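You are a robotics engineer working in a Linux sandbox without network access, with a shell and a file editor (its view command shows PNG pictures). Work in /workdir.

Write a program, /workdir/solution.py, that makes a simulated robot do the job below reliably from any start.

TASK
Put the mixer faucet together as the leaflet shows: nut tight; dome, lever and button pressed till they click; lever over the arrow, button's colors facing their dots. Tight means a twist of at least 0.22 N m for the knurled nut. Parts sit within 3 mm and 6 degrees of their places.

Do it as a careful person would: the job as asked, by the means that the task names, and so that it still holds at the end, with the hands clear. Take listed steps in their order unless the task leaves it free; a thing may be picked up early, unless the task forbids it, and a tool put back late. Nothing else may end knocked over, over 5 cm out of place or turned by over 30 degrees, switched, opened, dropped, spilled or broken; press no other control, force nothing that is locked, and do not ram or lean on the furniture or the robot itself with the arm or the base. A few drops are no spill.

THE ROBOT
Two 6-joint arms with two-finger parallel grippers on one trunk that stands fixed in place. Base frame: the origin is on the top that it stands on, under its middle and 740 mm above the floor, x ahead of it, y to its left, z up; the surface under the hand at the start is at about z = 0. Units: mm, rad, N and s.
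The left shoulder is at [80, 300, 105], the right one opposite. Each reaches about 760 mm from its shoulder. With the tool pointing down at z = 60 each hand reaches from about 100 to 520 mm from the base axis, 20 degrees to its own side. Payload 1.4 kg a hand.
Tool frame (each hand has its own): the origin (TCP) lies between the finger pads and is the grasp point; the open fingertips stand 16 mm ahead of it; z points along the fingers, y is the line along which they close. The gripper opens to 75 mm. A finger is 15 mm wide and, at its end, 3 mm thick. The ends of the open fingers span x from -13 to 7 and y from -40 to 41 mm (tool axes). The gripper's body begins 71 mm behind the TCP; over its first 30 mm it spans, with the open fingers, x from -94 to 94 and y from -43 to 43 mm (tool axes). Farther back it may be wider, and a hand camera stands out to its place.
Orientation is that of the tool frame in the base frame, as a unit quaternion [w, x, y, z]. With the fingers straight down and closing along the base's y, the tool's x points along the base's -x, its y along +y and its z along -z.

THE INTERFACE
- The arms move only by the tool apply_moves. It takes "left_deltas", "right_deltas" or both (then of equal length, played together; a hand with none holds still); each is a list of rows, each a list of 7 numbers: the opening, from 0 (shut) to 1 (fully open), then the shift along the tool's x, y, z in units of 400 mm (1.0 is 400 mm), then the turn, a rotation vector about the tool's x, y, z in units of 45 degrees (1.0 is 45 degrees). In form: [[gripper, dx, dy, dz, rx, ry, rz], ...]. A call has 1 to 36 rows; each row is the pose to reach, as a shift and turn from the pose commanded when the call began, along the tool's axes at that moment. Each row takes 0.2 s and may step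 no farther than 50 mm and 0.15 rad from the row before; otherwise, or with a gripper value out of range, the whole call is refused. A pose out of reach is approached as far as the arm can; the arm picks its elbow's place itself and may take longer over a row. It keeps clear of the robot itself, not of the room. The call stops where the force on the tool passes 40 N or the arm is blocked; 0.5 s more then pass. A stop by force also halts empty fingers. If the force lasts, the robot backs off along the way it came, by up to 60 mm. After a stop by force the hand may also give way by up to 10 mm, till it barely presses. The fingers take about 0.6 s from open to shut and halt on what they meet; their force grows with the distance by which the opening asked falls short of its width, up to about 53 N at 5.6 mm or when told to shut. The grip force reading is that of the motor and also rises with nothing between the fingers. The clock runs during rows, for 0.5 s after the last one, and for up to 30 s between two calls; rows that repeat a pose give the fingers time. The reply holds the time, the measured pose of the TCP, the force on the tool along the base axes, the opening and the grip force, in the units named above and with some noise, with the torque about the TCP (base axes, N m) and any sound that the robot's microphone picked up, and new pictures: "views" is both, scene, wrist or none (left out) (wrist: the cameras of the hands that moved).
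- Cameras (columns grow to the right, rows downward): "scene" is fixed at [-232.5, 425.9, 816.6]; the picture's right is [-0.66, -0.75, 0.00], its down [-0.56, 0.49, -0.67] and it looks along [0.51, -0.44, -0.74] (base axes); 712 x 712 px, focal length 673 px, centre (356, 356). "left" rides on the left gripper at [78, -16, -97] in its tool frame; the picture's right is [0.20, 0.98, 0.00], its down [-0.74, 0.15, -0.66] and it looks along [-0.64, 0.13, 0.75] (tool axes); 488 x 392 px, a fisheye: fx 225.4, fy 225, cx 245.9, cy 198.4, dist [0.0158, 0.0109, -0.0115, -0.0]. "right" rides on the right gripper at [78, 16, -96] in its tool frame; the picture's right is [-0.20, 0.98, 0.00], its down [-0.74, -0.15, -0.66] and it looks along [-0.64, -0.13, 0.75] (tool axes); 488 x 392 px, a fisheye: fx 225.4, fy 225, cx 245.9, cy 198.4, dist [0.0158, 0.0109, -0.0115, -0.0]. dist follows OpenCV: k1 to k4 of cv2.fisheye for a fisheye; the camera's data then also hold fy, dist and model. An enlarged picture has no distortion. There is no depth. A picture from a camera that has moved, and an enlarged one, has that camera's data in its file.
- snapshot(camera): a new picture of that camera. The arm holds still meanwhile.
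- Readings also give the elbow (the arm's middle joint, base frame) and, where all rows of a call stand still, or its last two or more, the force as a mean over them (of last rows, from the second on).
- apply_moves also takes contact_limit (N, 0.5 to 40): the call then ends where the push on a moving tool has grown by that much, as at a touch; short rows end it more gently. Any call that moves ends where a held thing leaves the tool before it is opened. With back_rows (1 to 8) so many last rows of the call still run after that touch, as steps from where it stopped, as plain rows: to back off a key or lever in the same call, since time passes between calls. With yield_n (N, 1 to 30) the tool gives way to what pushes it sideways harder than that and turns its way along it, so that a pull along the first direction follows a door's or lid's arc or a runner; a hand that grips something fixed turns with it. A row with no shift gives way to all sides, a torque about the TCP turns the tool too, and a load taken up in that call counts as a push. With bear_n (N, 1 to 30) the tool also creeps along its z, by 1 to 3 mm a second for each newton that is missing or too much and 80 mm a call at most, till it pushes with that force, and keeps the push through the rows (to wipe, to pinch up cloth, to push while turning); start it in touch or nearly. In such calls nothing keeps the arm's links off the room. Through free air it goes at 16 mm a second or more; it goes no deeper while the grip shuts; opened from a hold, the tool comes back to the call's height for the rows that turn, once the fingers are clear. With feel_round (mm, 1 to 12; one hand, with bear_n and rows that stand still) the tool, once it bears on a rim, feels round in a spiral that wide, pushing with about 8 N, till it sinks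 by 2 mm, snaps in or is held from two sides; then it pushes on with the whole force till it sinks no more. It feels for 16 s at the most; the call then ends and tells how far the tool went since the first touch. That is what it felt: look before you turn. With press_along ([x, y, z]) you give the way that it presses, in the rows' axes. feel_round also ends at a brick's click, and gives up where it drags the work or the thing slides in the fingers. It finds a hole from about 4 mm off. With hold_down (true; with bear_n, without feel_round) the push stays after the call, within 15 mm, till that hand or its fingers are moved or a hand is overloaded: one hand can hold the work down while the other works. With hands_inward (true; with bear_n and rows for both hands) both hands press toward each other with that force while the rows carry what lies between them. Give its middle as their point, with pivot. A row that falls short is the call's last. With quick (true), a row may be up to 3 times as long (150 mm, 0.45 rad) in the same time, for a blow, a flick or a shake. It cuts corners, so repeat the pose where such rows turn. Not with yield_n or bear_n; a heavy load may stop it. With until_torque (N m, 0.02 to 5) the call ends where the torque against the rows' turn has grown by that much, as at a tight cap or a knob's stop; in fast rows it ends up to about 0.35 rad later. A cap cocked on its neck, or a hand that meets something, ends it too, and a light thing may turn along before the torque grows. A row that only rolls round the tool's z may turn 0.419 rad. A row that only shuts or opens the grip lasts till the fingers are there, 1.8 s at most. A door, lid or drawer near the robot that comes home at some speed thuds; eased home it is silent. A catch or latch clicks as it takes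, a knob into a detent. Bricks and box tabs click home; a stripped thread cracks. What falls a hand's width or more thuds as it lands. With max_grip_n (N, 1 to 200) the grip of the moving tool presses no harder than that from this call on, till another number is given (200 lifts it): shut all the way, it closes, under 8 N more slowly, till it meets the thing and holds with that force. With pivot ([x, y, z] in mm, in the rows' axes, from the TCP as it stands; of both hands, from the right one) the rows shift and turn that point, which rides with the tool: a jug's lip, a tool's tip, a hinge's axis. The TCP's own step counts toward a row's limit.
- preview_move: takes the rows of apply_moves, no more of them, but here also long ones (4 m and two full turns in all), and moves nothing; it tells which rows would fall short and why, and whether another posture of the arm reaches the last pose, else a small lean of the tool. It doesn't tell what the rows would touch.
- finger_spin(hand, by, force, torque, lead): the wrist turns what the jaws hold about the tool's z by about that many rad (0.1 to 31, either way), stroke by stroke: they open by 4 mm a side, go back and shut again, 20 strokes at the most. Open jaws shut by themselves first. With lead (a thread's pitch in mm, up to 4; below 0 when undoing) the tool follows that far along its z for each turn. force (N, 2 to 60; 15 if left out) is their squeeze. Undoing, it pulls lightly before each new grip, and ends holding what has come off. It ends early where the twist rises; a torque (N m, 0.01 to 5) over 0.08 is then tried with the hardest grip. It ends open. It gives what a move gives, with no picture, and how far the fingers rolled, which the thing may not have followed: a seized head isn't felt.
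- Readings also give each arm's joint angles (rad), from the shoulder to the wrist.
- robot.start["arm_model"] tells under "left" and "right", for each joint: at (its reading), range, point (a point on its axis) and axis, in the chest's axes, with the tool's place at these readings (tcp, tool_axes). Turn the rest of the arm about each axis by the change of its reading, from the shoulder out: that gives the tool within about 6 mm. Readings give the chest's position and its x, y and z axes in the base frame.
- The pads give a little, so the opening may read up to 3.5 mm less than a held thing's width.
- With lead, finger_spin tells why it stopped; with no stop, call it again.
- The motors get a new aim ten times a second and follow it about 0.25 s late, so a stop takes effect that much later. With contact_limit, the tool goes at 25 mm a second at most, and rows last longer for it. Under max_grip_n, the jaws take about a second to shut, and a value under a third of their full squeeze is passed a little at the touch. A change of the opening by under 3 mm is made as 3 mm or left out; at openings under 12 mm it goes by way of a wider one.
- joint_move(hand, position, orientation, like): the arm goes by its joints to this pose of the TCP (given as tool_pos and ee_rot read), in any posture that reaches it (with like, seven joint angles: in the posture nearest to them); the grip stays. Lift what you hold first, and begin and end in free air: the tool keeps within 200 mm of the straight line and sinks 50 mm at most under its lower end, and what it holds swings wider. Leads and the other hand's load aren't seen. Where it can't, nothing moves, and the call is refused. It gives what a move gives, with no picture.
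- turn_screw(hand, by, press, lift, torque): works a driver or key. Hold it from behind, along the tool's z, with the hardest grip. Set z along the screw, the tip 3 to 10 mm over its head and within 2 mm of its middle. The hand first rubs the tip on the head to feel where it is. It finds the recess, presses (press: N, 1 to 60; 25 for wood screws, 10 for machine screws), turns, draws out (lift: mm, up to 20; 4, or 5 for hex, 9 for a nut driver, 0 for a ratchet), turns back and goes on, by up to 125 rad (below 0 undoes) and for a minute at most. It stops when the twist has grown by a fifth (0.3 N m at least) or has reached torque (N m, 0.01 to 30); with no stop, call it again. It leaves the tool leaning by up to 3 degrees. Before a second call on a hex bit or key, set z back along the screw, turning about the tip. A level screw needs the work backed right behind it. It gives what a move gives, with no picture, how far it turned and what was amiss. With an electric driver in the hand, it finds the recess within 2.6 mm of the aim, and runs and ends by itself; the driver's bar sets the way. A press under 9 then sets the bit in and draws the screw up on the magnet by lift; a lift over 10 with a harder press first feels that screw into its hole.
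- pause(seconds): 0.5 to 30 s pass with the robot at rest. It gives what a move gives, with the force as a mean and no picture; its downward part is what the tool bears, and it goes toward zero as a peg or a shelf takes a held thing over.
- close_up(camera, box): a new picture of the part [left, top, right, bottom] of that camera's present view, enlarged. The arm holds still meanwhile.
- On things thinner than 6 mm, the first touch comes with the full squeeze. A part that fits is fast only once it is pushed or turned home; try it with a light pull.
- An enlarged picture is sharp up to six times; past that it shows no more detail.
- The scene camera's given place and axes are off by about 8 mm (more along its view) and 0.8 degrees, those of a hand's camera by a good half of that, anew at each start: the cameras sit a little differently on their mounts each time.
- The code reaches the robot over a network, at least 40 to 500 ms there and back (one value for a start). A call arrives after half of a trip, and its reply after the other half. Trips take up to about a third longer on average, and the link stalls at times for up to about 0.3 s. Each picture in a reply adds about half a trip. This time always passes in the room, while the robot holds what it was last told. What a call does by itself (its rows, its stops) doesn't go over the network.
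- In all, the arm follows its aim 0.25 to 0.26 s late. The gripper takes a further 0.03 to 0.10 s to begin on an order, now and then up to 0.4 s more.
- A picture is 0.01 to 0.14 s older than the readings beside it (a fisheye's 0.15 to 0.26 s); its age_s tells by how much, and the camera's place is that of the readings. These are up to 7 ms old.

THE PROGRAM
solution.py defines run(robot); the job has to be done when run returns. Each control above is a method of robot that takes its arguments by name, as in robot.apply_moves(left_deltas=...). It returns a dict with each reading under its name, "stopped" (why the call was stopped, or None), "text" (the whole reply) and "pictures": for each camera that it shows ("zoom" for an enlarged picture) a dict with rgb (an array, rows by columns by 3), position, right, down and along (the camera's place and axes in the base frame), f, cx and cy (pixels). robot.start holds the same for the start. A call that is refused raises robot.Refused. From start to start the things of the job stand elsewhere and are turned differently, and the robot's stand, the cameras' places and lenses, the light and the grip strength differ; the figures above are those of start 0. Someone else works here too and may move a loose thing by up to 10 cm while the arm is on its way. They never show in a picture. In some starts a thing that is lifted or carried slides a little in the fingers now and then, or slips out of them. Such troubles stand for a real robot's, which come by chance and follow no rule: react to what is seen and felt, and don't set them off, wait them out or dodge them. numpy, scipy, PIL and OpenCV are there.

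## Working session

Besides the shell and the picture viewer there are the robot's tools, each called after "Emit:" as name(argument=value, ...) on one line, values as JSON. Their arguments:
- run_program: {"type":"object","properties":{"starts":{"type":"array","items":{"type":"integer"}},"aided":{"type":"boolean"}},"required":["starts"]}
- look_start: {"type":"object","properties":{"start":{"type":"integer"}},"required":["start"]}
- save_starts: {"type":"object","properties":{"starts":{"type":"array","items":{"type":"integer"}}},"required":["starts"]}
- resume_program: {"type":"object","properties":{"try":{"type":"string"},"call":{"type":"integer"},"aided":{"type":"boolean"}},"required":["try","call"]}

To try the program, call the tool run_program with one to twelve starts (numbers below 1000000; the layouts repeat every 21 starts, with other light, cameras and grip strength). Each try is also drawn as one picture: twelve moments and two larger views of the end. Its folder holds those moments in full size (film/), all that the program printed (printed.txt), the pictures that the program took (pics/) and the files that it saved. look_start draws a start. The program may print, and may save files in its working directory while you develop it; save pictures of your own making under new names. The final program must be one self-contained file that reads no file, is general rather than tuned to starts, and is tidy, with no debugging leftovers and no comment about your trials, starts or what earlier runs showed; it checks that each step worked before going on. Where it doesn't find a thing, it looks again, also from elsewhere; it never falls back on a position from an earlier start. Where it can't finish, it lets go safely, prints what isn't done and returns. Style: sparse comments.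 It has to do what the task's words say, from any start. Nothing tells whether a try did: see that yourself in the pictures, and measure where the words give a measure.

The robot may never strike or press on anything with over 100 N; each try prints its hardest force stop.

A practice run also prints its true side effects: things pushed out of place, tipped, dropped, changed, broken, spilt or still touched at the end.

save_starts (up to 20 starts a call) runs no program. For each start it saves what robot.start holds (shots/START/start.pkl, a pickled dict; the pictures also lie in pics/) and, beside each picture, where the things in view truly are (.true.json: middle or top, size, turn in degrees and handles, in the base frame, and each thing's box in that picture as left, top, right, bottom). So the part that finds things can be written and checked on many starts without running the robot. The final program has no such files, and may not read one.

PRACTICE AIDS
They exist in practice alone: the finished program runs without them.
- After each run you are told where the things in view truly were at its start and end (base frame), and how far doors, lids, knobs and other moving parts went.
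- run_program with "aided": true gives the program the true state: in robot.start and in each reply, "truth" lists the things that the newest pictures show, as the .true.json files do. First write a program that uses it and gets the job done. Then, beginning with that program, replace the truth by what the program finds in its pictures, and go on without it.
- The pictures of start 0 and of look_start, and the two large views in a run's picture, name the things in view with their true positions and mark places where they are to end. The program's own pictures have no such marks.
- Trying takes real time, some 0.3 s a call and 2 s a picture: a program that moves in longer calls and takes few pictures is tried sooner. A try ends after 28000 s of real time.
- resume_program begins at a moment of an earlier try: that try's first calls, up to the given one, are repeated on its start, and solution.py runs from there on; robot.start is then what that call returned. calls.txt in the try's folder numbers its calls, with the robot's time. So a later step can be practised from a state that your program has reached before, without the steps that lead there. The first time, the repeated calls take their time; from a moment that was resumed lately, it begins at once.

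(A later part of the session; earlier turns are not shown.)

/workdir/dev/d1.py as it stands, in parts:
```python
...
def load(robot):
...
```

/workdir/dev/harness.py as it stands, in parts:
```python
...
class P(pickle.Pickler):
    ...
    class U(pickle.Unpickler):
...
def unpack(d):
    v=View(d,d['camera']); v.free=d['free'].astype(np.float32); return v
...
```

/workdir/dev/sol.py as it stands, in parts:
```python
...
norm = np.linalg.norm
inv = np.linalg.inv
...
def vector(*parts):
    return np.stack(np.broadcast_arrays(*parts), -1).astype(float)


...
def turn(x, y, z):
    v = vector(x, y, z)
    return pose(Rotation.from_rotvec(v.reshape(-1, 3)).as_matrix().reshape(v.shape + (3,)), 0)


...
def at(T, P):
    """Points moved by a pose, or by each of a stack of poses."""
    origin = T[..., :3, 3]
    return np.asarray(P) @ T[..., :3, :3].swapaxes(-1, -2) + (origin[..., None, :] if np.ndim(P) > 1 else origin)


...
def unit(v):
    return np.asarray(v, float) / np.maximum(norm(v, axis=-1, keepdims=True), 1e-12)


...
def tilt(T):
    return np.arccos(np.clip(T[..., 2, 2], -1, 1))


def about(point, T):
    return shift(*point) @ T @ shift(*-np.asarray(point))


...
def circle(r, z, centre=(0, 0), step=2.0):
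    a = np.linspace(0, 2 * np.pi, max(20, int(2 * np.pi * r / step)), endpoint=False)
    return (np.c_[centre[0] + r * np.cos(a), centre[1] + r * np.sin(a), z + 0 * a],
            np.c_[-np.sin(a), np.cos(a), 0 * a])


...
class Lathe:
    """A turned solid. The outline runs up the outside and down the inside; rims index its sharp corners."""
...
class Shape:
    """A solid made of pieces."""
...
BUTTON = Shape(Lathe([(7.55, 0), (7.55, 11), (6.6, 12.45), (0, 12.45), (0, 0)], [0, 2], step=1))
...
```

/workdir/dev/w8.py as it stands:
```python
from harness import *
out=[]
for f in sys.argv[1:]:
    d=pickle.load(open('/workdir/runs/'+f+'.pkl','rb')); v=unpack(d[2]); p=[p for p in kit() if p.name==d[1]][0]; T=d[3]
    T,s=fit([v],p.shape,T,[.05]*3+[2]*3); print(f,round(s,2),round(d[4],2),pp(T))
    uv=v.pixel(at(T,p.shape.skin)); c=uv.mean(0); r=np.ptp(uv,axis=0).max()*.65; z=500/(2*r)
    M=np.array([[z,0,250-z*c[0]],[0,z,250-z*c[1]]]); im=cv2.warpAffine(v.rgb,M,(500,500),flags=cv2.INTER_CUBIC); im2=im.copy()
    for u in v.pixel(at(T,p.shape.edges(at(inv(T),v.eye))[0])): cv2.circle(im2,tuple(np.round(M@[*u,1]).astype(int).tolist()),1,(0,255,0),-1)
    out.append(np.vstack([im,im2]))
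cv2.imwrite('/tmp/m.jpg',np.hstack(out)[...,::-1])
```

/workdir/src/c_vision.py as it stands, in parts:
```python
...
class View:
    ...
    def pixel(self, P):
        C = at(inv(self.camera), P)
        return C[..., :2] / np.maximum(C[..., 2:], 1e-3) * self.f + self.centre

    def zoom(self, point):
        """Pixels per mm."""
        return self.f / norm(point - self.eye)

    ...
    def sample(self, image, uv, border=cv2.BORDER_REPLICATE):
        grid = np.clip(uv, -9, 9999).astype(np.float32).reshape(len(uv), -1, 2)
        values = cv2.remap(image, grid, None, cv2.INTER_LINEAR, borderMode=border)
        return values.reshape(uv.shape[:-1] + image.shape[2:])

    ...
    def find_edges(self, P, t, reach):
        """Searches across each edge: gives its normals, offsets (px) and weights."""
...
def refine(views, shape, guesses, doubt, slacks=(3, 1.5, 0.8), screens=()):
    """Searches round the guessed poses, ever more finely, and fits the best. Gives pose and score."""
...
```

```bash
cd /workdir; grep -A14 Traceback runs/041_start26/log.txt | cut -c1-170; grep -B8 -A22 Traceback runs/041_start31/log.txt | cut -c1-170; grep "pre .*nut" runs/041_start29/log.txt | tail -12 | cut -c1-120
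```

```text
Traceback (most recent call last):
  File "/workdir/dev/d1.py", line 39, in run
    arm.trace(arm.tool@turn(0,dice.normal()*.15,0))
    ~~~~~~~~~^^^^^^^^^^^^^^^^^^^^^^^^^^^^^^^^^^^^^^
  File "/workdir/dev/sol.py", line 916, in trace
    raise Trouble(f"out of the {self.name} arm's reach")
sol.Trouble: out of the left arm's reach
  pre #17 spout: [ 62.74 257.73   2.68] yaw -90.2 tilt 0.5 score 0.71
  pre #18 spout: [ 61.89 256.84   2.55] yaw -89.5 tilt 1.1 score 0.63
  pre #19 spout: [ 62.33 259.66   4.21] yaw -90.2 tilt 0.7 score 0.68
  grasp miss [ 0.49 -0.27 -1.93] width 52.2 [-1.3 -0.8  0.3]
DROP spout [ 54.48 264.24  78.4 ] yaw -91.0 tilt 12.1
   weigh 0.79 [0.79] [-0.01 -0.01 -0.11] [-0.04 -0.01  0.01]
  find #20 spout: [ 49.78 282.26   2.35] yaw -96.3 tilt 1.4 score 0.74
FOUND spout [ 49.78 282.26   2.35] yaw -96.3 tilt 1.4 [([370.0, 327.0, 57.0], 174.0, 1)]
  find #54 foot ring: [-34.47 377.11   3.29] yaw -80.2 tilt 3.0 score 0.57
   weigh 0.37 [0.41, 0.51] [-2.   -3.8  10.01] [-17.73 -19.68  -2.63]
  seat #55 foot ring: [ 2.73  1.19 43.36] yaw 167.5 tilt 28.3 score 0.51
   weigh 0.32 [0.38, 0.3] [-1.89  0.66  9.48] [-5.56 -1.42 -0.17]
  seat #56 foot ring: [ 1.58 -1.39 42.47] yaw 166.0 tilt 6.4 score 0.38
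   weigh 0.32 [0.37, 0.37] [-0.37 -5.58  2.07] [-18.79 -18.82  -3.1 ]
  seat #57 foot ring: [-0.03 -0.43 32.27] yaw 166.1 tilt 2.0 score 0.32
FOUND foot ring [ 2.73  1.19 43.36] yaw 167.5 tilt 28.3 [([137.0, 199.0, 6.0], -52.0, 0)]
Traceback (most recent call last):
  File "/workdir/dev/d1.py", line 37, in run
    arm,k=recover(job,part)
          ~~~~~~~^^^^^^^^^^
  File "/workdir/dev/d1.py", line 22, in recover
    if part.fallen or any(a.load for a in job.arms): t=time.time(); job.move_part(part); continue
                                                                    ~~~~~~~~~~~~~^^^^^^
  File "/workdir/dev/sol.py", line 1542, in move_part
    plan = self.cell.plan(part, targets, penalties, above)
  File "/workdir/dev/sol.py", line 1149, in plan
    cost, *plan = self.cheapest(part, targets, penalties, above, stops)
                  ~~~~~~~~~~~~~^^^^^^^^^^^^^^^^^^^^^^^^^^^^^^^^^^^^^^^^
  File "/workdir/dev/sol.py", line 1197, in cheapest
    if refusals < 60 and not self.arms[a].allows(places[p, t] @ grips[g])]
                             ~~~~~~~~~~~~~~~~~~~^^^^^^^^^^^^^^^^^^^^^^^^^
  File "/workdir/dev/sol.py", line 867, in allows
    text = self.robot.preview_move(**self.rows(np.r_[way, aims[room(aims) > 0]]))["text"]
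                                     ~~~~~~~~~^^^^^^^^^^^^^^^^^^^^^^^^^^^^^^^^^^
  File "/workdir/dev/sol.py", line 857, in rows
    rows = np.c_[np.full(len(steps), min(self.opening / 75, 1.0)), steps[:, :3, 3] / 400, rotvec(steps) / (np.pi / 4)]
                                                                                          ~~~~~~^^^^^^^
  File "/workdir/dev/sol.py", line 61, in rotvec
    return Rotation.from_matrix(T[..., :3, :3].reshape(-1, 3, 3)).as_rotvec().reshape(T.shape[:-2] + (3,))
```

```bash
cd /workdir/dev; python3 w8.py 041_start29/v_066 041_start29/v_067 041_start29/v_073 039_start40/v_049; grep -n "foot ring\|cartridge" ../runs/041_start31/log.txt | tail -42 | cut -c1-130
```

```text
041_start29/v_066 0.5 0.51 [ -91.92 -118.25   -1.71] yaw 17.6 tilt 1.5
041_start29/v_067 0.37 0.43 [ -89.33 -118.94   -2.85] yaw 17.6 tilt 2.2
041_start29/v_073 0.35 0.36 [ -93.36 -118.15    0.42] yaw 35.8 tilt 2.6
039_start40/v_049 0.76 0.76 [  0.12  -2.54 173.33] yaw 9.4 tilt 2.9
1:  pre #0 cartridge: [  59.48 -198.44    3.49] yaw -3.8 tilt 0.8 score 0.83
2:  pre #1 cartridge: [  59.41 -198.33    3.4 ] yaw -3.7 tilt 0.5 score 0.85
3:  pre #2 cartridge: [  59.58 -198.78    3.52] yaw -3.8 tilt 0.6 score 0.84
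5:DROP cartridge [  61.45 -197.61   84.1 ] yaw -4.2 tilt 3.0
7:  find #3 cartridge: [  73.85 -189.2     4.54] yaw 174.1 tilt 0.6 score 0.87
8:FOUND cartridge [  73.85 -189.2     4.54] yaw -2.9 tilt 0.6 [([387.0, -302.0, 42.0], -95.0, 0)]
9:  pre #4 cartridge: [  74.11 -189.75    4.33] yaw -4.4 tilt 0.9 score 0.84
10:  pre #5 cartridge: [  73.92 -189.54    3.89] yaw -4.4 tilt 0.5 score 0.87
11:  pre #6 cartridge: [  74.19 -189.41    3.47] yaw -4.3 tilt 0.5 score 0.86
13:RESULT cartridge ok 0 31
135:TROUBLE foot ring no hand can move the foot ring
137:  find #54 foot ring: [-34.47 377.11   3.29] yaw -80.2 tilt 3.0 score 0.57
139:  seat #55 foot ring: [ 2.73  1.19 43.36] yaw 167.5 tilt 28.3 score 0.51
141:  seat #56 foot ring: [ 1.58 -1.39 42.47] yaw 166.0 tilt 6.4 score 0.38
143:  seat #57 foot ring: [-0.03 -0.43 32.27] yaw 166.1 tilt 2.0 score 0.32
144:FOUND foot ring [ 2.73  1.19 43.36] yaw 167.5 tilt 28.3 [([137.0, 199.0, 6.0], -52.0, 0)]
176:cartridge left 7.7 spare 15 h 15.0 [-109.95  105.3     0.75] yaw 40.0 tilt 0.2 lean 36.0
180:  pre #59 cartridge: [-110.99  106.74   -1.91] yaw 38.1 tilt 5.0 score 0.55
181:  pre #60 cartridge: [-107.29  110.34    2.91] yaw 39.9 tilt 11.5 score 0.85
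182:  pre #61 cartridge: [-107.79  110.38    0.96] yaw 38.9 tilt 6.2 score 0.84
184:TROUBLE cartridge the fingers missed the cartridge
186:  seat #62 cartridge: [ 0.13 -0.01 85.4 ] yaw 21.3 tilt 1.9 score 0.29
188:  seat #63 cartridge: [ 0.71  0.06 84.97] yaw 21.0 tilt 2.0 score 0.29
190:  seat #64 cartridge: [ 0.36  0.27 85.47] yaw 21.7 tilt 2.6 score 0.27
194:  seat #65 cartridge: [-0.15 -0.75 83.06] yaw 16.4 tilt 1.4 score 0.28
196:  seat #66 cartridge: [-0.85  0.79 84.78] yaw 23.1 tilt 2.5 score 0.25
198:  seat #67 cartridge: [ 0.44  0.05 83.29] yaw 17.2 tilt 0.8 score 0.26
202:  seat #68 cartridge: [-14.59 -11.8  101.95] yaw 37.8 tilt 30.5 score 0.31
204:  seat #69 cartridge: [-1.31  0.32 83.43] yaw 24.1 tilt 1.5 score 0.25
206:  seat #70 cartridge: [-1.11  0.38 82.99] yaw 24.2 tilt 1.5 score 0.23
210:  seat #71 cartridge: [ 1.45 -0.44 86.24] yaw 20.7 tilt 4.0 score 0.24
212:  seat #72 cartridge: [-0.68 -0.24 82.96] yaw 24.1 tilt 1.2 score 0.25
214:  seat #73 cartridge: [-0.93 -0.1  82.79] yaw 25.2 tilt 1.7 score 0.22
215:RESULT cartridge MISSING 477
```

View /tmp/m.jpg

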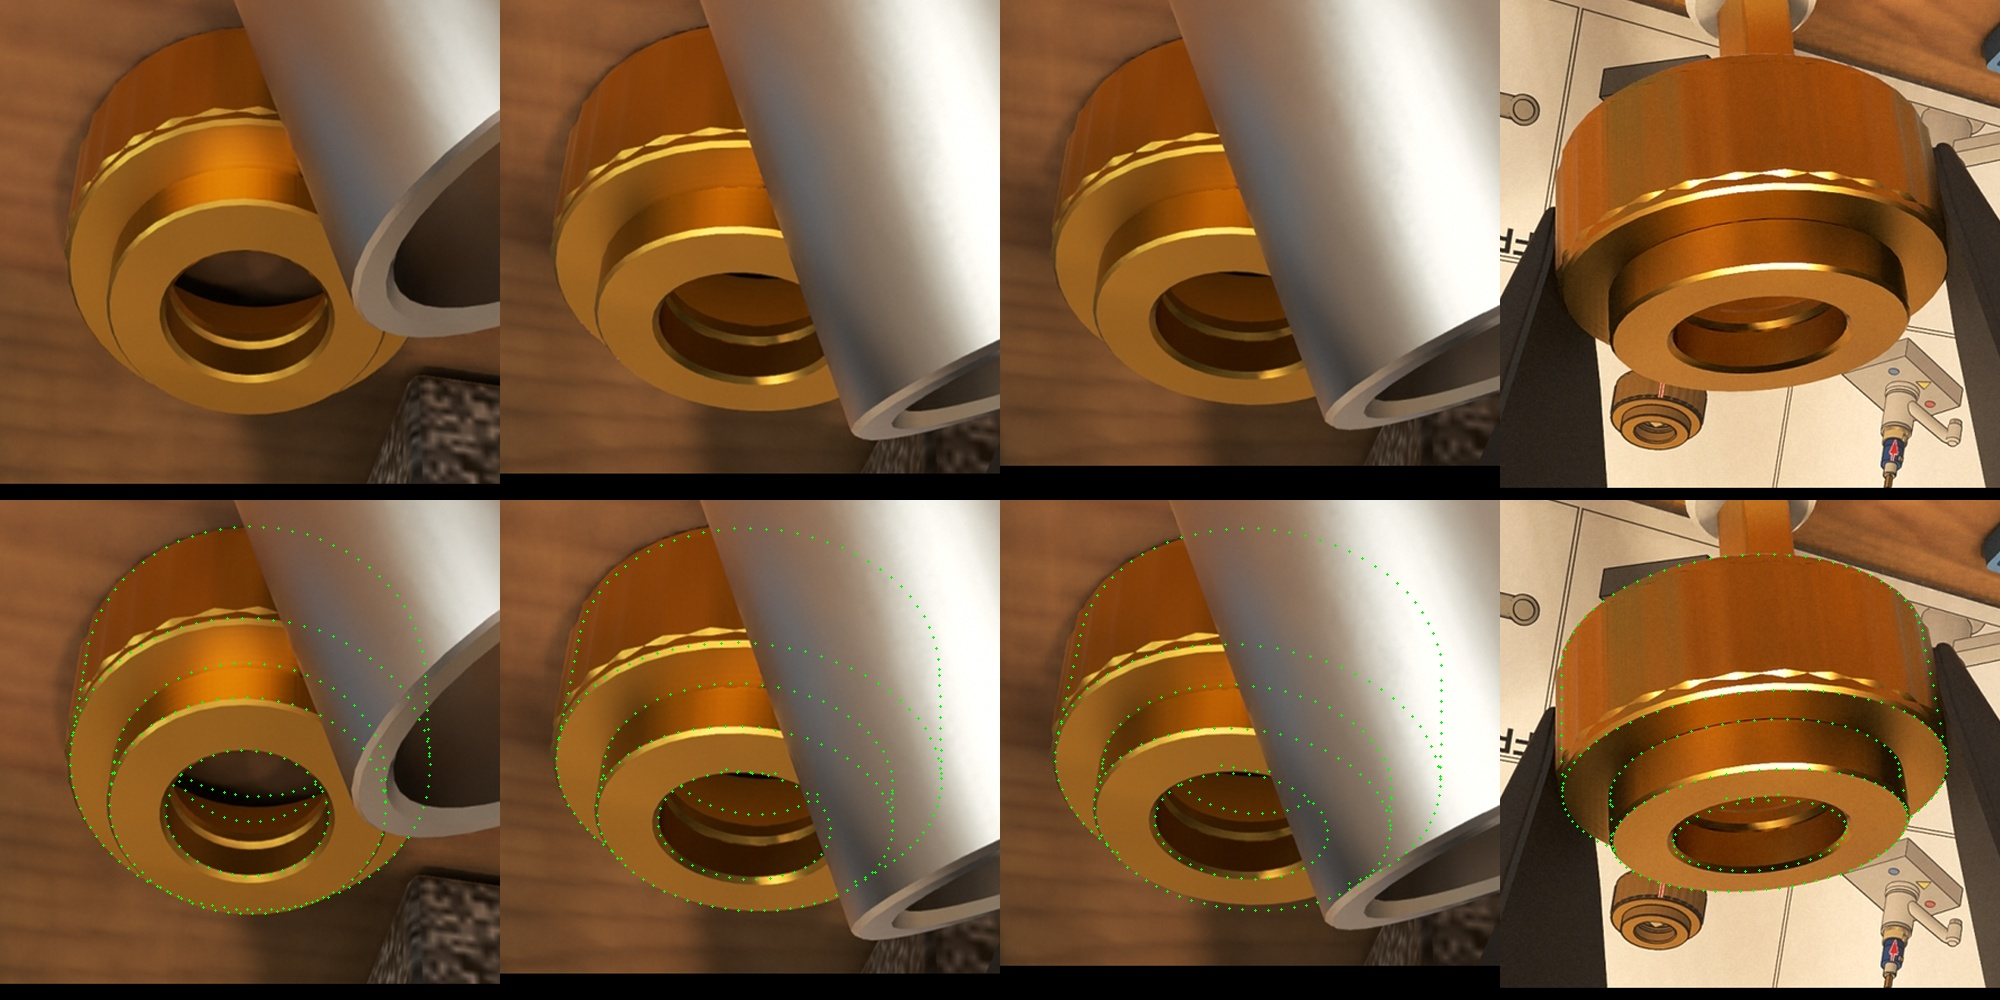

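```bash
cd /workdir/dev; grep -B1 "#.*button" ../runs/041_start26/log.txt | grep -v "^--" | tail -44 | cut -c1-110; grep -B1 "#.*button" ../runs/041_start29/log.txt | grep -v "^--" | head -16| cut -c1-110
```

```text
   weigh 0.88 [0.96] [-0.01 -0.01 11.41] [179.54   0.91   1.09]
  pre #108 button: [-110.19 -130.21   11.69] yaw 120.8 tilt 179.2 score 0.96
   weigh 0.97 [0.93] [ 0.01  0.01 10.85] [179.17  -0.06  -0.75]
  pre #109 button: [-110.66 -130.17   12.01] yaw 120.8 tilt 179.6 score 0.97
   weigh 0.97 [0.91] [ 0.11  0.2  11.2 ] [179.09   0.63  -0.72]
  pre #110 button: [-110.54 -130.02   11.99] yaw 120.8 tilt 179.6 score 0.97
   weigh 0.98 [0.94] [-0.34 -0.58 10.77] [-179.45   -0.89   -0.68]
  pre #111 button: [-109.79 -130.56   12.28] yaw 120.8 tilt 179.3 score 0.98
   weigh 0.96 [0.98] [0.35 0.54 1.42] [-8.02  2.91  3.03]
  hand #112 button: [ -22.51 -208.54   85.6 ] yaw 81.7 tilt 173.1 score 0.96
   weigh 0.72 [0.66] [0.1  0.77 2.47] [-10.14   1.2   -0.89]
  find #113 button: [ -20.3  -208.96    4.99] yaw 80.3 tilt 0.3 score 0.76
   weigh 0.84 [0.94] [ 0.6   0.   10.72] [-179.84   -0.53   -0.47]
  pre #114 button: [ -20.63 -208.77   15.87] yaw 80.3 tilt 179.8 score 0.94
   weigh 0.95 [0.97] [-0.14  0.01 12.45] [178.99   0.04  -0.76]
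  pre #115 button: [ -20.26 -208.66   16.99] yaw 80.3 tilt 178.7 score 0.95
   weigh 0.91 [0.91] [-0.06 -0.01 11.38] [179.75   0.26   0.09]
  pre #116 button: [ -20.43 -208.13   15.77] yaw 80.2 tilt 179.2 score 0.91
   weigh 0.74 [0.95] [0.84 0.69 6.48] [-174.02    0.35   -2.8 ]
  pre #117 button: [ -20.69 -207.9     4.45] yaw 80.4 tilt 0.6 score 0.95
   weigh 0.85 [0.94] [ 0.37  0.01 11.  ] [179.96   1.44   0.91]
  pre #118 button: [ -21.18 -207.63   16.28] yaw 80.4 tilt 179.8 score 0.94
   weigh 0.93 [0.97] [-0.1  -0.04 12.  ] [179.63   0.28  -0.42]
  pre #119 button: [ -20.36 -209.04   16.4 ] yaw 80.4 tilt 179.2 score 0.93
   weigh 0.93 [0.92] [-0.12  0.01 11.67] [179.58   1.2    0.14]
  pre #120 button: [ -20.08 -208.98   15.97] yaw 80.4 tilt 179.3 score 0.93
   weigh 0.74 [0.95] [0.95 0.78 6.03] [-173.86   -0.17   -3.02]
  pre #121 button: [ -19.79 -209.22    4.8 ] yaw 80.2 tilt 0.6 score 0.95
   weigh 0.85 [0.94] [ 0.47  0.   10.91] [179.93  -1.32   0.64]
  pre #122 button: [ -20.96 -207.23   15.97] yaw 80.2 tilt 179.7 score 0.94
   weigh 0.93 [0.97] [-0.05  0.08 10.99] [179.32   0.57   0.32]
  pre #123 button: [ -20.51 -209.28   15.83] yaw 80.2 tilt 179.2 score 0.93
   weigh 0.93 [0.92] [-0.02  0.01 11.14] [179.79  -0.61   0.06]
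  pre #124 button: [ -20.29 -209.25   15.76] yaw 80.1 tilt 179.5 score 0.93
   weigh 0.74 [0.94] [0.85 0.84 6.11] [-173.75    0.68   -2.71]
  pre #125 button: [ -20.29 -208.73    4.79] yaw 80.5 tilt 0.6 score 0.94
   weigh 0.84 [0.94] [ 0.18  0.   11.21] [-179.96    0.89   -0.99]
  pre #126 button: [ -20.82 -207.79   16.25] yaw 80.5 tilt 179.7 score 0.94
   weigh 0.94 [0.97] [-0.05  0.01 11.76] [179.32   0.32  -0.79]
  pre #127 button: [ -20.33 -209.01   16.19] yaw 80.5 tilt 178.7 score 0.94
   weigh 0.95 [0.92] [-0.05  0.04 11.07] [179.77   0.27   0.48]
  pre #128 button: [ -20.37 -209.05   15.76] yaw 80.5 tilt 179.6 score 0.95
   weigh 0.76 [0.94] [1.12 1.15 3.99] [-175.49   -0.5    -2.37]
  pre #129 button: [ -20.   -209.41    4.35] yaw 80.1 tilt 0.6 score 0.94
   weigh 0.73 [0.8] [-1.1  -0.06 12.17] [177.82  27.45   3.65]
  pre #32 button: [ -57.88 -248.51    3.7 ] yaw 155.1 tilt 0.8 score 0.80
   weigh 0.87 [0.79] [ 0.17  0.05 11.8 ] [-178.71   -0.93   -5.54]
  pre #33 button: [ -59.86 -248.17    4.52] yaw 154.6 tilt 0.5 score 0.87
   weigh 0.83 [0.76] [-0.19 -0.08 11.35] [-179.04    1.49   -3.08]
  pre #34 button: [ -58.91 -248.04    3.8 ] yaw 155.5 tilt 0.6 score 0.83
   weigh 0.84 [0.74] [-0.21 -0.09 11.37] [-179.75   -0.11   -0.11]
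  pre #35 button: [ -60.33 -247.94    4.97] yaw 155.5 tilt 0.6 score 0.84
   weigh 0.8 [0.8] [ 0.01 -0.47 -0.51] [ 0.   -0.46  0.47]
  find #36 button: [ -60.39 -247.31    5.17] yaw 154.9 tilt 0.6 score 0.82
   weigh 0.84 [0.75] [-0.29 -0.13 10.89] [-179.34   -0.34   -2.31]
  pre #37 button: [ -60.28 -248.71    3.92] yaw 154.7 tilt 1.2 score 0.84
   weigh 0.81 [0.72] [-0.17 -0.06 11.3 ] [-179.8     0.57   -1.31]
  pre #38 button: [ -60.82 -248.73    4.16] yaw 155.1 tilt 0.4 score 0.81
   weigh 0.84 [0.67] [-2.88 -0.85 10.2 ] [-179.26    0.61   -9.67]
  pre #39 button: [ -61.2  -248.89    4.78] yaw 155.5 tilt 0.4 score 0.84
```

```bash
cd /workdir/dev; python3 w8.py 041_start26/v_110 041_start26/v_117 041_start29/v_034 041_start26/v_112
```

```text
041_start26/v_110 0.93 0.97 [-110.64 -130.19   12.27] yaw 120.8 tilt 179.8
041_start26/v_117 0.95 0.95 [ -20.67 -207.86    4.61] yaw 80.5 tilt 0.6
041_start29/v_034 0.82 0.83 [ -59.21 -248.03    4.05] yaw 155.5 tilt 0.4
041_start26/v_112 0.96 0.96 [ -22.47 -208.49   85.54] yaw 81.7 tilt 173.3
```

View /tmp/m.jpg

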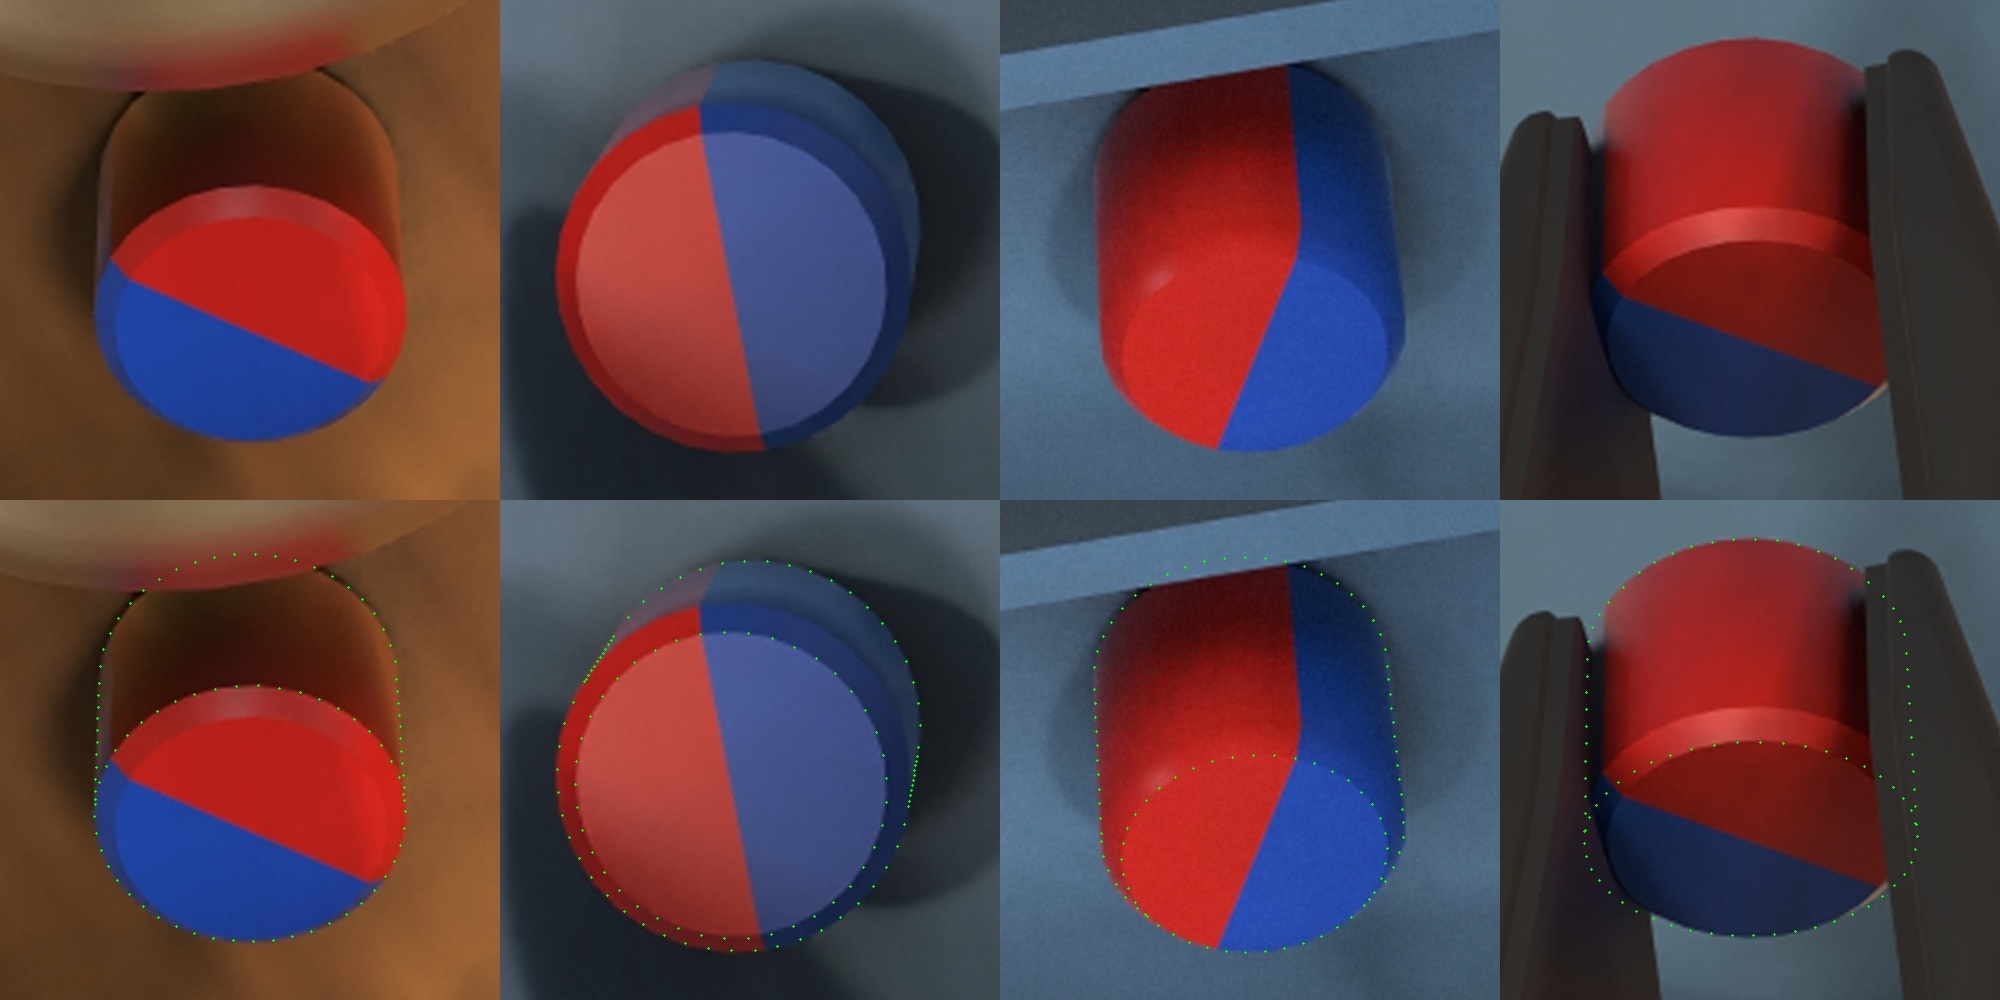

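```bash
cd /workdir/dev; cat > w18.py <<'EOF'
from harness import *
B=Shape(Lathe([(6.55,0),(7.55,1.05),(7.55, 11), (6.6, 12.45), (0, 12.45), (0, 0)], [0,1,3], step=1))
FL=about(B.middle,turn(np.pi,0,0))
import collections
R=collections.defaultdict(list)
for f in sorted(glob.glob('/workdir/runs/03[369]*/v_*.pkl')+glob.glob('/workdir/runs/041*/v_*.pkl')):
    d=pickle.load(open(f,'rb'))
    if d[1]!='button' or d[4]<.65 or d[0]=='seat': continue
    v=unpack(d[2]); T=d[3]; U=T@FL if T[2,2]<0 else T
    down='041_start26' in f and int(f[-7:-4])>100
    if 41==int(f[14:17]) and '35' in f[17:26] : down=int(f[-7:-4])>2
    a,b=[refine([v],B,X,[.03,.03,.1,1.5,1.5,1.5],(1.5,.8)) for X in (U,U@FL)]
    R[down,d[0]].append((a[1],b[1],b[1]-a[1]))
    if down or b[1]-a[1]>-.08: print(f[14:-4],d[0],down,round(a[1],2),round(b[1],2),'elev',np.degrees(np.arcsin(unit(v.eye-T[:3,3])[2])).round())
for k,r in R.items(): r=np.array(r); print(k,len(r),r.mean(0),r.min(0),r.max(0))
EOF
python3 w18.py
```

```text
033_start1/v_008 find False 0.64 0.59 elev 49.0
033_start1/v_073 pre False 0.74 0.7 elev 16.0
033_start1/v_074 pre False 0.64 0.64 elev 5.0
033_start1/v_075 hand False 0.9 0.83 elev 23.0
033_start1/v_076 hand False 0.9 0.84 elev 24.0
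033_start1/v_078 pre False 0.62 0.57 elev 49.0
033_start1/v_079 pre False 0.62 0.58 elev 42.0
033_start1/v_080 pre False 0.69 0.64 elev 36.0
033_start1/v_083 pre False 0.58 0.55 elev 47.0
033_start1/v_084 pre False 0.54 0.58 elev 37.0
033_start1/v_085 pre False 0.65 0.62 elev 35.0
033_start1/v_087 pre False 0.61 0.58 elev 42.0
033_start1/v_088 pre False 0.63 0.61 elev 35.0
033_start1/v_089 pre False 0.68 0.6 elev 29.0
033_start1/v_091 hand False 0.85 0.77 elev 25.0
033_start14/v_080 pre False 0.68 0.64 elev 43.0
033_start14/v_081 pre False 0.72 0.68 elev 34.0
033_start14/v_082 pre False 0.62 0.61 elev 27.0
033_start3/v_075 pre False 0.91 0.83 elev 42.0
033_start3/v_081 hand False 0.85 0.79 elev 31.0
033_start5/v_073 pre False 0.87 0.8 elev 40.0
033_start5/v_074 pre False 0.87 0.81 elev 34.0
036_start2/v_067 hand False 0.83 0.78 elev 32.0
036_start2/v_068 hand False 0.83 0.79 elev 31.0
036_start2/v_070 pre False 0.65 0.6 elev 45.0
036_start2/v_071 pre False 0.69 0.65 elev 37.0
036_start2/v_072 pre False 0.73 0.72 elev 29.0
036_start2/v_074 hand False 0.85 0.78 elev 25.0
036_start2/v_077 pre False 0.63 0.59 elev 45.0
036_start2/v_078 pre False 0.6 0.63 elev 37.0
036_start2/v_079 pre False 0.66 0.65 elev 29.0
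036_start7/v_070 pre False 0.85 0.82 elev 41.0
039_start29/v_081 pre False 0.81 0.75 elev 44.0
039_start29/v_083 pre False 0.77 0.74 elev 29.0
039_start29/v_084 hand False 0.87 0.84 elev 85.0
039_start31/v_076 hand False 0.87 0.8 elev 31.0
039_start31/v_077 hand False 0.89 0.82 elev 31.0
039_start35/v_079 pre False 0.89 0.81 elev 26.0
039_start35/v_084 hand False 0.88 0.81 elev 21.0
039_start35/v_088 hand False 0.85 0.78 elev 35.0
039_start35/v_089 hand False 0.85 0.8 elev 34.0
039_start40/v_077 pre False 0.67 0.6 elev 46.0
039_start40/v_078 pre False 0.72 0.68 elev 40.0
039_start40/v_079 pre False 0.74 0.7 elev 34.0
041_start26/v_102 pre True 0.92 0.78 elev 52.0
041_start26/v_103 pre True 0.89 0.77 elev 46.0
041_start26/v_104 pre True 0.88 0.8 elev 40.0
041_start26/v_105 find True 0.67 0.75 elev 50.0
041_start26/v_106 pre True 0.85 0.87 elev 56.0
041_start26/v_107 pre True 0.8 0.87 elev 50.0
041_start26/v_108 pre True 0.69 0.81 elev 41.0
041_start26/v_109 pre True 0.89 0.9 elev 58.0
041_start26/v_110 pre True 0.86 0.87 elev 53.0
041_start26/v_111 pre True 0.88 0.92 elev 46.0
041_start26/v_112 hand True 0.99 0.98 elev 42.0
041_start26/v_113 find True 0.69 0.75 elev 51.0
041_start26/v_114 pre True 0.85 0.87 elev 47.0
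041_start26/v_115 pre True 0.97 0.96 elev 80.0
041_start26/v_116 pre True 0.92 0.91 elev 78.0
041_start26/v_117 pre True 0.95 0.97 elev 77.0
041_start26/v_118 pre True 0.84 0.87 elev 45.0
041_start26/v_119 pre True 0.96 0.94 elev 80.0
041_start26/v_120 pre True 0.93 0.93 elev 78.0
041_start26/v_121 pre True 0.95 0.97 elev 77.0
041_start26/v_122 pre True 0.83 0.87 elev 45.0
041_start26/v_123 pre True 0.96 0.94 elev 80.0
041_start26/v_124 pre True 0.91 0.91 elev 78.0
041_start26/v_125 pre True 0.95 0.97 elev 77.0
041_start26/v_126 pre True 0.84 0.87 elev 45.0
041_start26/v_127 pre True 0.97 0.95 elev 80.0
041_start26/v_128 pre True 0.93 0.93 elev 78.0
041_start26/v_129 pre True 0.95 0.97 elev 77.0
041_start29/v_032 pre False 0.79 0.72 elev 45.0
041_start29/v_035 pre False 0.73 0.75 elev 40.0
041_start29/v_037 pre False 0.8 0.73 elev 53.0
041_start29/v_038 pre False 0.76 0.71 elev 46.0
041_start29/v_039 pre False 0.81 0.77 elev 40.0
041_start31/v_076 find False 0.73 0.67 elev 50.0
041_start35/v_006 pre True 0.48 0.72 elev 46.0
041_start35/v_018 pre True 0.62 0.69 elev 58.0
041_start40/v_041 find False 0.68 0.62 elev 44.0
041_start40/v_042 pre False 0.78 0.71 elev 36.0
041_start40/v_043 pre False 0.79 0.72 elev 36.0
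(False, 'find') 37 [ 0.77  0.65 -0.12] [ 0.64  0.58 -0.18] [ 0.86  0.71 -0.05]
(False, 'pre') 95 [ 0.82  0.74 -0.08] [ 0.54  0.55 -0.14] [0.95 0.83 0.04]
(False, 'hand') 34 [ 0.88  0.79 -0.09] [ 0.83  0.75 -0.17] [ 0.92  0.84 -0.03]
(True, 'pre') 27 [0.87 0.88 0.01] [ 0.48  0.69 -0.13] [0.97 0.97 0.23]
(True, 'find') 2 [0.68 0.75 0.07] [0.67 0.75 0.06] [0.69 0.75 0.09]
(True, 'hand') 1 [ 0.99  0.98 -0.01] [ 0.99  0.98 -0.01] [ 0.99  0.98 -0.01]
```

```bash
cd /workdir/dev; cat > w19.py <<'EOF'
from harness import *
B=BUTTON
FL=about(B.middle,turn(np.pi,0,0))
import collections
R=collections.defaultdict(list)
def bevel(v,T):
    eye=at(inv(T),v.eye); a=np.arctan2(eye[1],eye[0])+np.linspace(-1,1,25)
    z=np.arange(8.5,12,.1)
    c=v.sample(v.smooth,v.pixel(at(T,vector(7.55*np.cos(a)[:,None],7.55*np.sin(a)[:,None],z))))
    g=np.median(norm(c[:,4:]-c[:,:-4],axis=-1),0)
    return g
for f in sorted(glob.glob('/workdir/runs/03[369]*/v_*.pkl')+glob.glob('/workdir/runs/041*/v_*.pkl')):
    d=pickle.load(open(f,'rb'))
    if d[1]!='button' or d[4]<.65 or d[0]=='seat' or d[3][2,3]>150 and d[0]=='pre': continue
    v=unpack(d[2]); T=d[3]; U=T@FL if T[2,2]<0 else T
    down='041_start26' in f and int(f[-7:-4])>104
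    if '041_start35' in f: down=int(f[-7:-4])>2
    if tilt(U)>.5: continue
    U,s=refine([v],B,U,[.03,.03,.1,1.5,1.5,1.5],(1.5,.8))
    g=bevel(v,U); el=np.degrees(np.arcsin(unit(v.eye-T[:3,3])[2])).round()
    P,t=circle(7.55,11.4,step=.5); e=at(inv(U),v.eye); k=P[:,:2]@unit(e[:2])>3.5
    w=v.find_edges(at(U,P[k]),t[k]@U[:3,:3].T,max(.3*v.zoom(U[:3,3]),1.5))[2].mean()
    R[down,d[0]].append((g.max(),g[22:29].max(),w))
    if down or w>.4: print(f[14:-4],d[0],down,round(s,2),el,round(v.zoom(U[:3,3]),1),g[::2].round().astype(int),round(w,2))
for k,r in R.items(): r=np.array(r); print(k,len(r),r.mean(0),r.min(0),r.max(0))
EOF
python3 w19.py
```

```text
033_start1/v_076 hand False 0.92 24.0 13.3 [2 2 2 2 2 2 2 3 2 2 3 3 3 3 3 7] 0.46
033_start3/v_075 pre False 0.91 42.0 12.7 [2 2 2 2 1 2 2 2 3 2 2 1 2 3 4 5] 0.44
033_start5/v_073 pre False 0.92 40.0 11.0 [1 1 1 1 1 1 1 2 2 1 2 1 2 3 4 4] 0.45
036_start7/v_008 find False 0.88 55.0 4.5 [2 2 2 2 2 1 2 2 2 2 2 2 2 3 3 3] 0.52
036_start7/v_068 pre False 0.9 54.0 9.4 [2 2 2 3 2 3 3 4 3 2 2 2 3 3 3 4] 0.48
036_start7/v_069 pre False 0.94 48.0 10.9 [3 2 2 2 3 2 3 4 3 2 2 2 2 3 4 4] 0.5
036_start7/v_070 pre False 0.93 41.0 12.1 [2 2 3 3 3 2 3 2 3 3 3 3 3 3 3 4] 0.46
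039_start29/v_083 pre False 0.77 29.0 12.0 [4 3 3 3 3 3 4 4 3 3 2 2 3 3 3 3] 0.41
041_start26/v_104 pre False 0.89 40.0 11.3 [1 2 2 2 2 2 2 2 2 1 1 2 3 4 4 6] 0.49
041_start26/v_105 find True 0.67 50.0 4.5 [ 1  1  1  1  1  1  1  1  2  3  5 11 19 26 26 19] 1.0
041_start26/v_106 pre True 0.9 56.0 8.8 [ 1  1  1  1  1  1  1  1  1  2  5 14 31 39 29 13] 1.0
041_start26/v_107 pre True 0.78 50.0 10.2 [ 1  1  1  2  2  1  1  2  2  2  2  8 27 46 37 13] 1.0
041_start26/v_108 pre True 0.73 41.0 11.3 [ 2  2  2  2  2  2  2  2  2  2  2  4 23 50 38  8] 1.0
041_start26/v_109 pre True 0.91 58.0 8.9 [ 1  1  1  1  1  1  1  1  2  4  8 17 30 34 24 12] 1.0
041_start26/v_110 pre True 0.88 53.0 10.2 [ 1  1  1  1  1  1  1  1  1  2  5 14 31 40 27 10] 1.0
041_start26/v_111 pre True 0.85 46.0 11.4 [ 2  2  2  2  2  2  2  2  2  2  2  7 27 53 35  9] 1.0
041_start26/v_112 hand True 0.98 42.0 11.9 [ 1  1  1  1  1  1  1  1  1  1  1  2 15 21  9  3] 0.91
041_start26/v_113 find True 0.7 51.0 4.8 [ 1  1  1  1  1  1  2  2  2  3  6  9 14 17 16 10] 0.97
041_start26/v_114 pre True 0.84 47.0 9.3 [ 1  1  1  1  1  1  1  1  1  1  1  4 16 30 23  8] 1.0
041_start26/v_115 pre True 0.97 80.0 8.3 [1 1 1 1 1 1 1 1 1 1 1 1 1 1 1 1] 0.83
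041_start26/v_116 pre True 0.92 78.0 9.6 [2 2 1 1 1 1 1 1 1 1 1 1 2 2 2 1] 0.81
041_start26/v_117 pre True 0.95 77.0 11.3 [2 2 2 2 2 2 2 2 2 2 3 3 3 3 3 2] 0.92
041_start26/v_118 pre True 0.85 45.0 9.4 [ 2  1  1  1  1  1  1  1  1  1  1  5 19 32 20  6] 1.0
041_start26/v_119 pre True 0.97 80.0 8.2 [1 1 1 1 1 1 1 1 1 1 1 1 1 1 1 1] 0.7
041_start26/v_120 pre True 0.93 78.0 9.7 [2 2 2 2 2 2 1 1 1 1 1 2 2 2 2 1] 0.79
041_start26/v_121 pre True 0.95 77.0 11.3 [2 2 2 2 2 2 2 2 2 2 2 3 3 3 3 3] 0.95
041_start26/v_122 pre True 0.86 45.0 9.3 [ 1  1  1  1  1  1  1  1  1  1  1  4 15 30 23  7] 1.0
041_start26/v_123 pre True 0.96 80.0 8.2 [1 1 1 1 1 1 1 1 1 1 1 1 1 1 1 1] 0.77
041_start26/v_124 pre True 0.92 78.0 9.6 [2 2 1 2 2 1 1 1 1 1 1 1 2 2 1 1] 0.83
041_start26/v_125 pre True 0.94 77.0 11.3 [2 2 2 2 2 2 2 2 1 2 2 3 3 3 3 3] 0.94
041_start26/v_126 pre True 0.86 45.0 9.4 [ 1  1  1  1  1  1  1  1  1  1  2  5 17 32 22  7] 1.0
041_start26/v_127 pre True 0.97 80.0 8.2 [1 1 1 1 1 1 1 1 1 1 1 1 1 1 1 1] 0.79
041_start26/v_128 pre True 0.94 78.0 9.6 [2 2 2 2 1 1 1 1 1 1 2 2 2 2 2 1] 0.84
041_start26/v_129 pre True 0.94 77.0 11.4 [2 2 2 2 2 2 2 2 2 2 3 3 3 3 3 2] 0.94
041_start29/v_035 pre False 0.85 40.0 11.8 [3 3 3 3 2 3 3 3 3 2 2 2 2 4 3 4] 0.51
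041_start29/v_038 pre False 0.78 46.0 10.5 [3 2 3 3 2 3 3 2 2 2 2 2 2 3 4 4] 0.43
041_start29/v_039 pre False 0.8 40.0 11.6 [2 3 3 2 2 2 2 2 3 2 2 2 2 3 4 4] 0.44
041_start31/v_009 pre False 0.91 40.0 12.2 [2 2 2 2 2 1 2 2 3 2 1 2 2 3 3 3] 0.44
041_start31/v_012 pre False 0.91 48.0 10.7 [1 1 1 1 1 2 2 2 1 1 1 2 2 2 3 4] 0.43
041_start31/v_013 pre False 0.91 41.0 12.2 [1 1 2 2 2 1 2 3 2 2 1 1 2 3 3 2] 0.44
(False, 'find') 37 [2.92 2.61 0.17] [1.96 1.74 0.04] [4.22 3.68 0.52]
(False, 'pre') 74 [3.74 3.21 0.3 ] [2.05 1.86 0.15] [5.6  4.7  0.51]
(False, 'hand') 33 [3.33 2.81 0.19] [1.91 1.5  0.08] [7.52 5.59 0.46]
(True, 'find') 2 [22.16 22.16  0.98] [17.13 17.13  0.97] [27.18 27.18  1.  ]
(True, 'pre') 22 [18.75 18.69  0.91] [1.42 1.12 0.7 ] [53.47 53.47  1.  ]
(True, 'hand') 1 [21.43 21.43  0.91] [21.43 21.43  0.91] [21.43 21.43  0.91]
```

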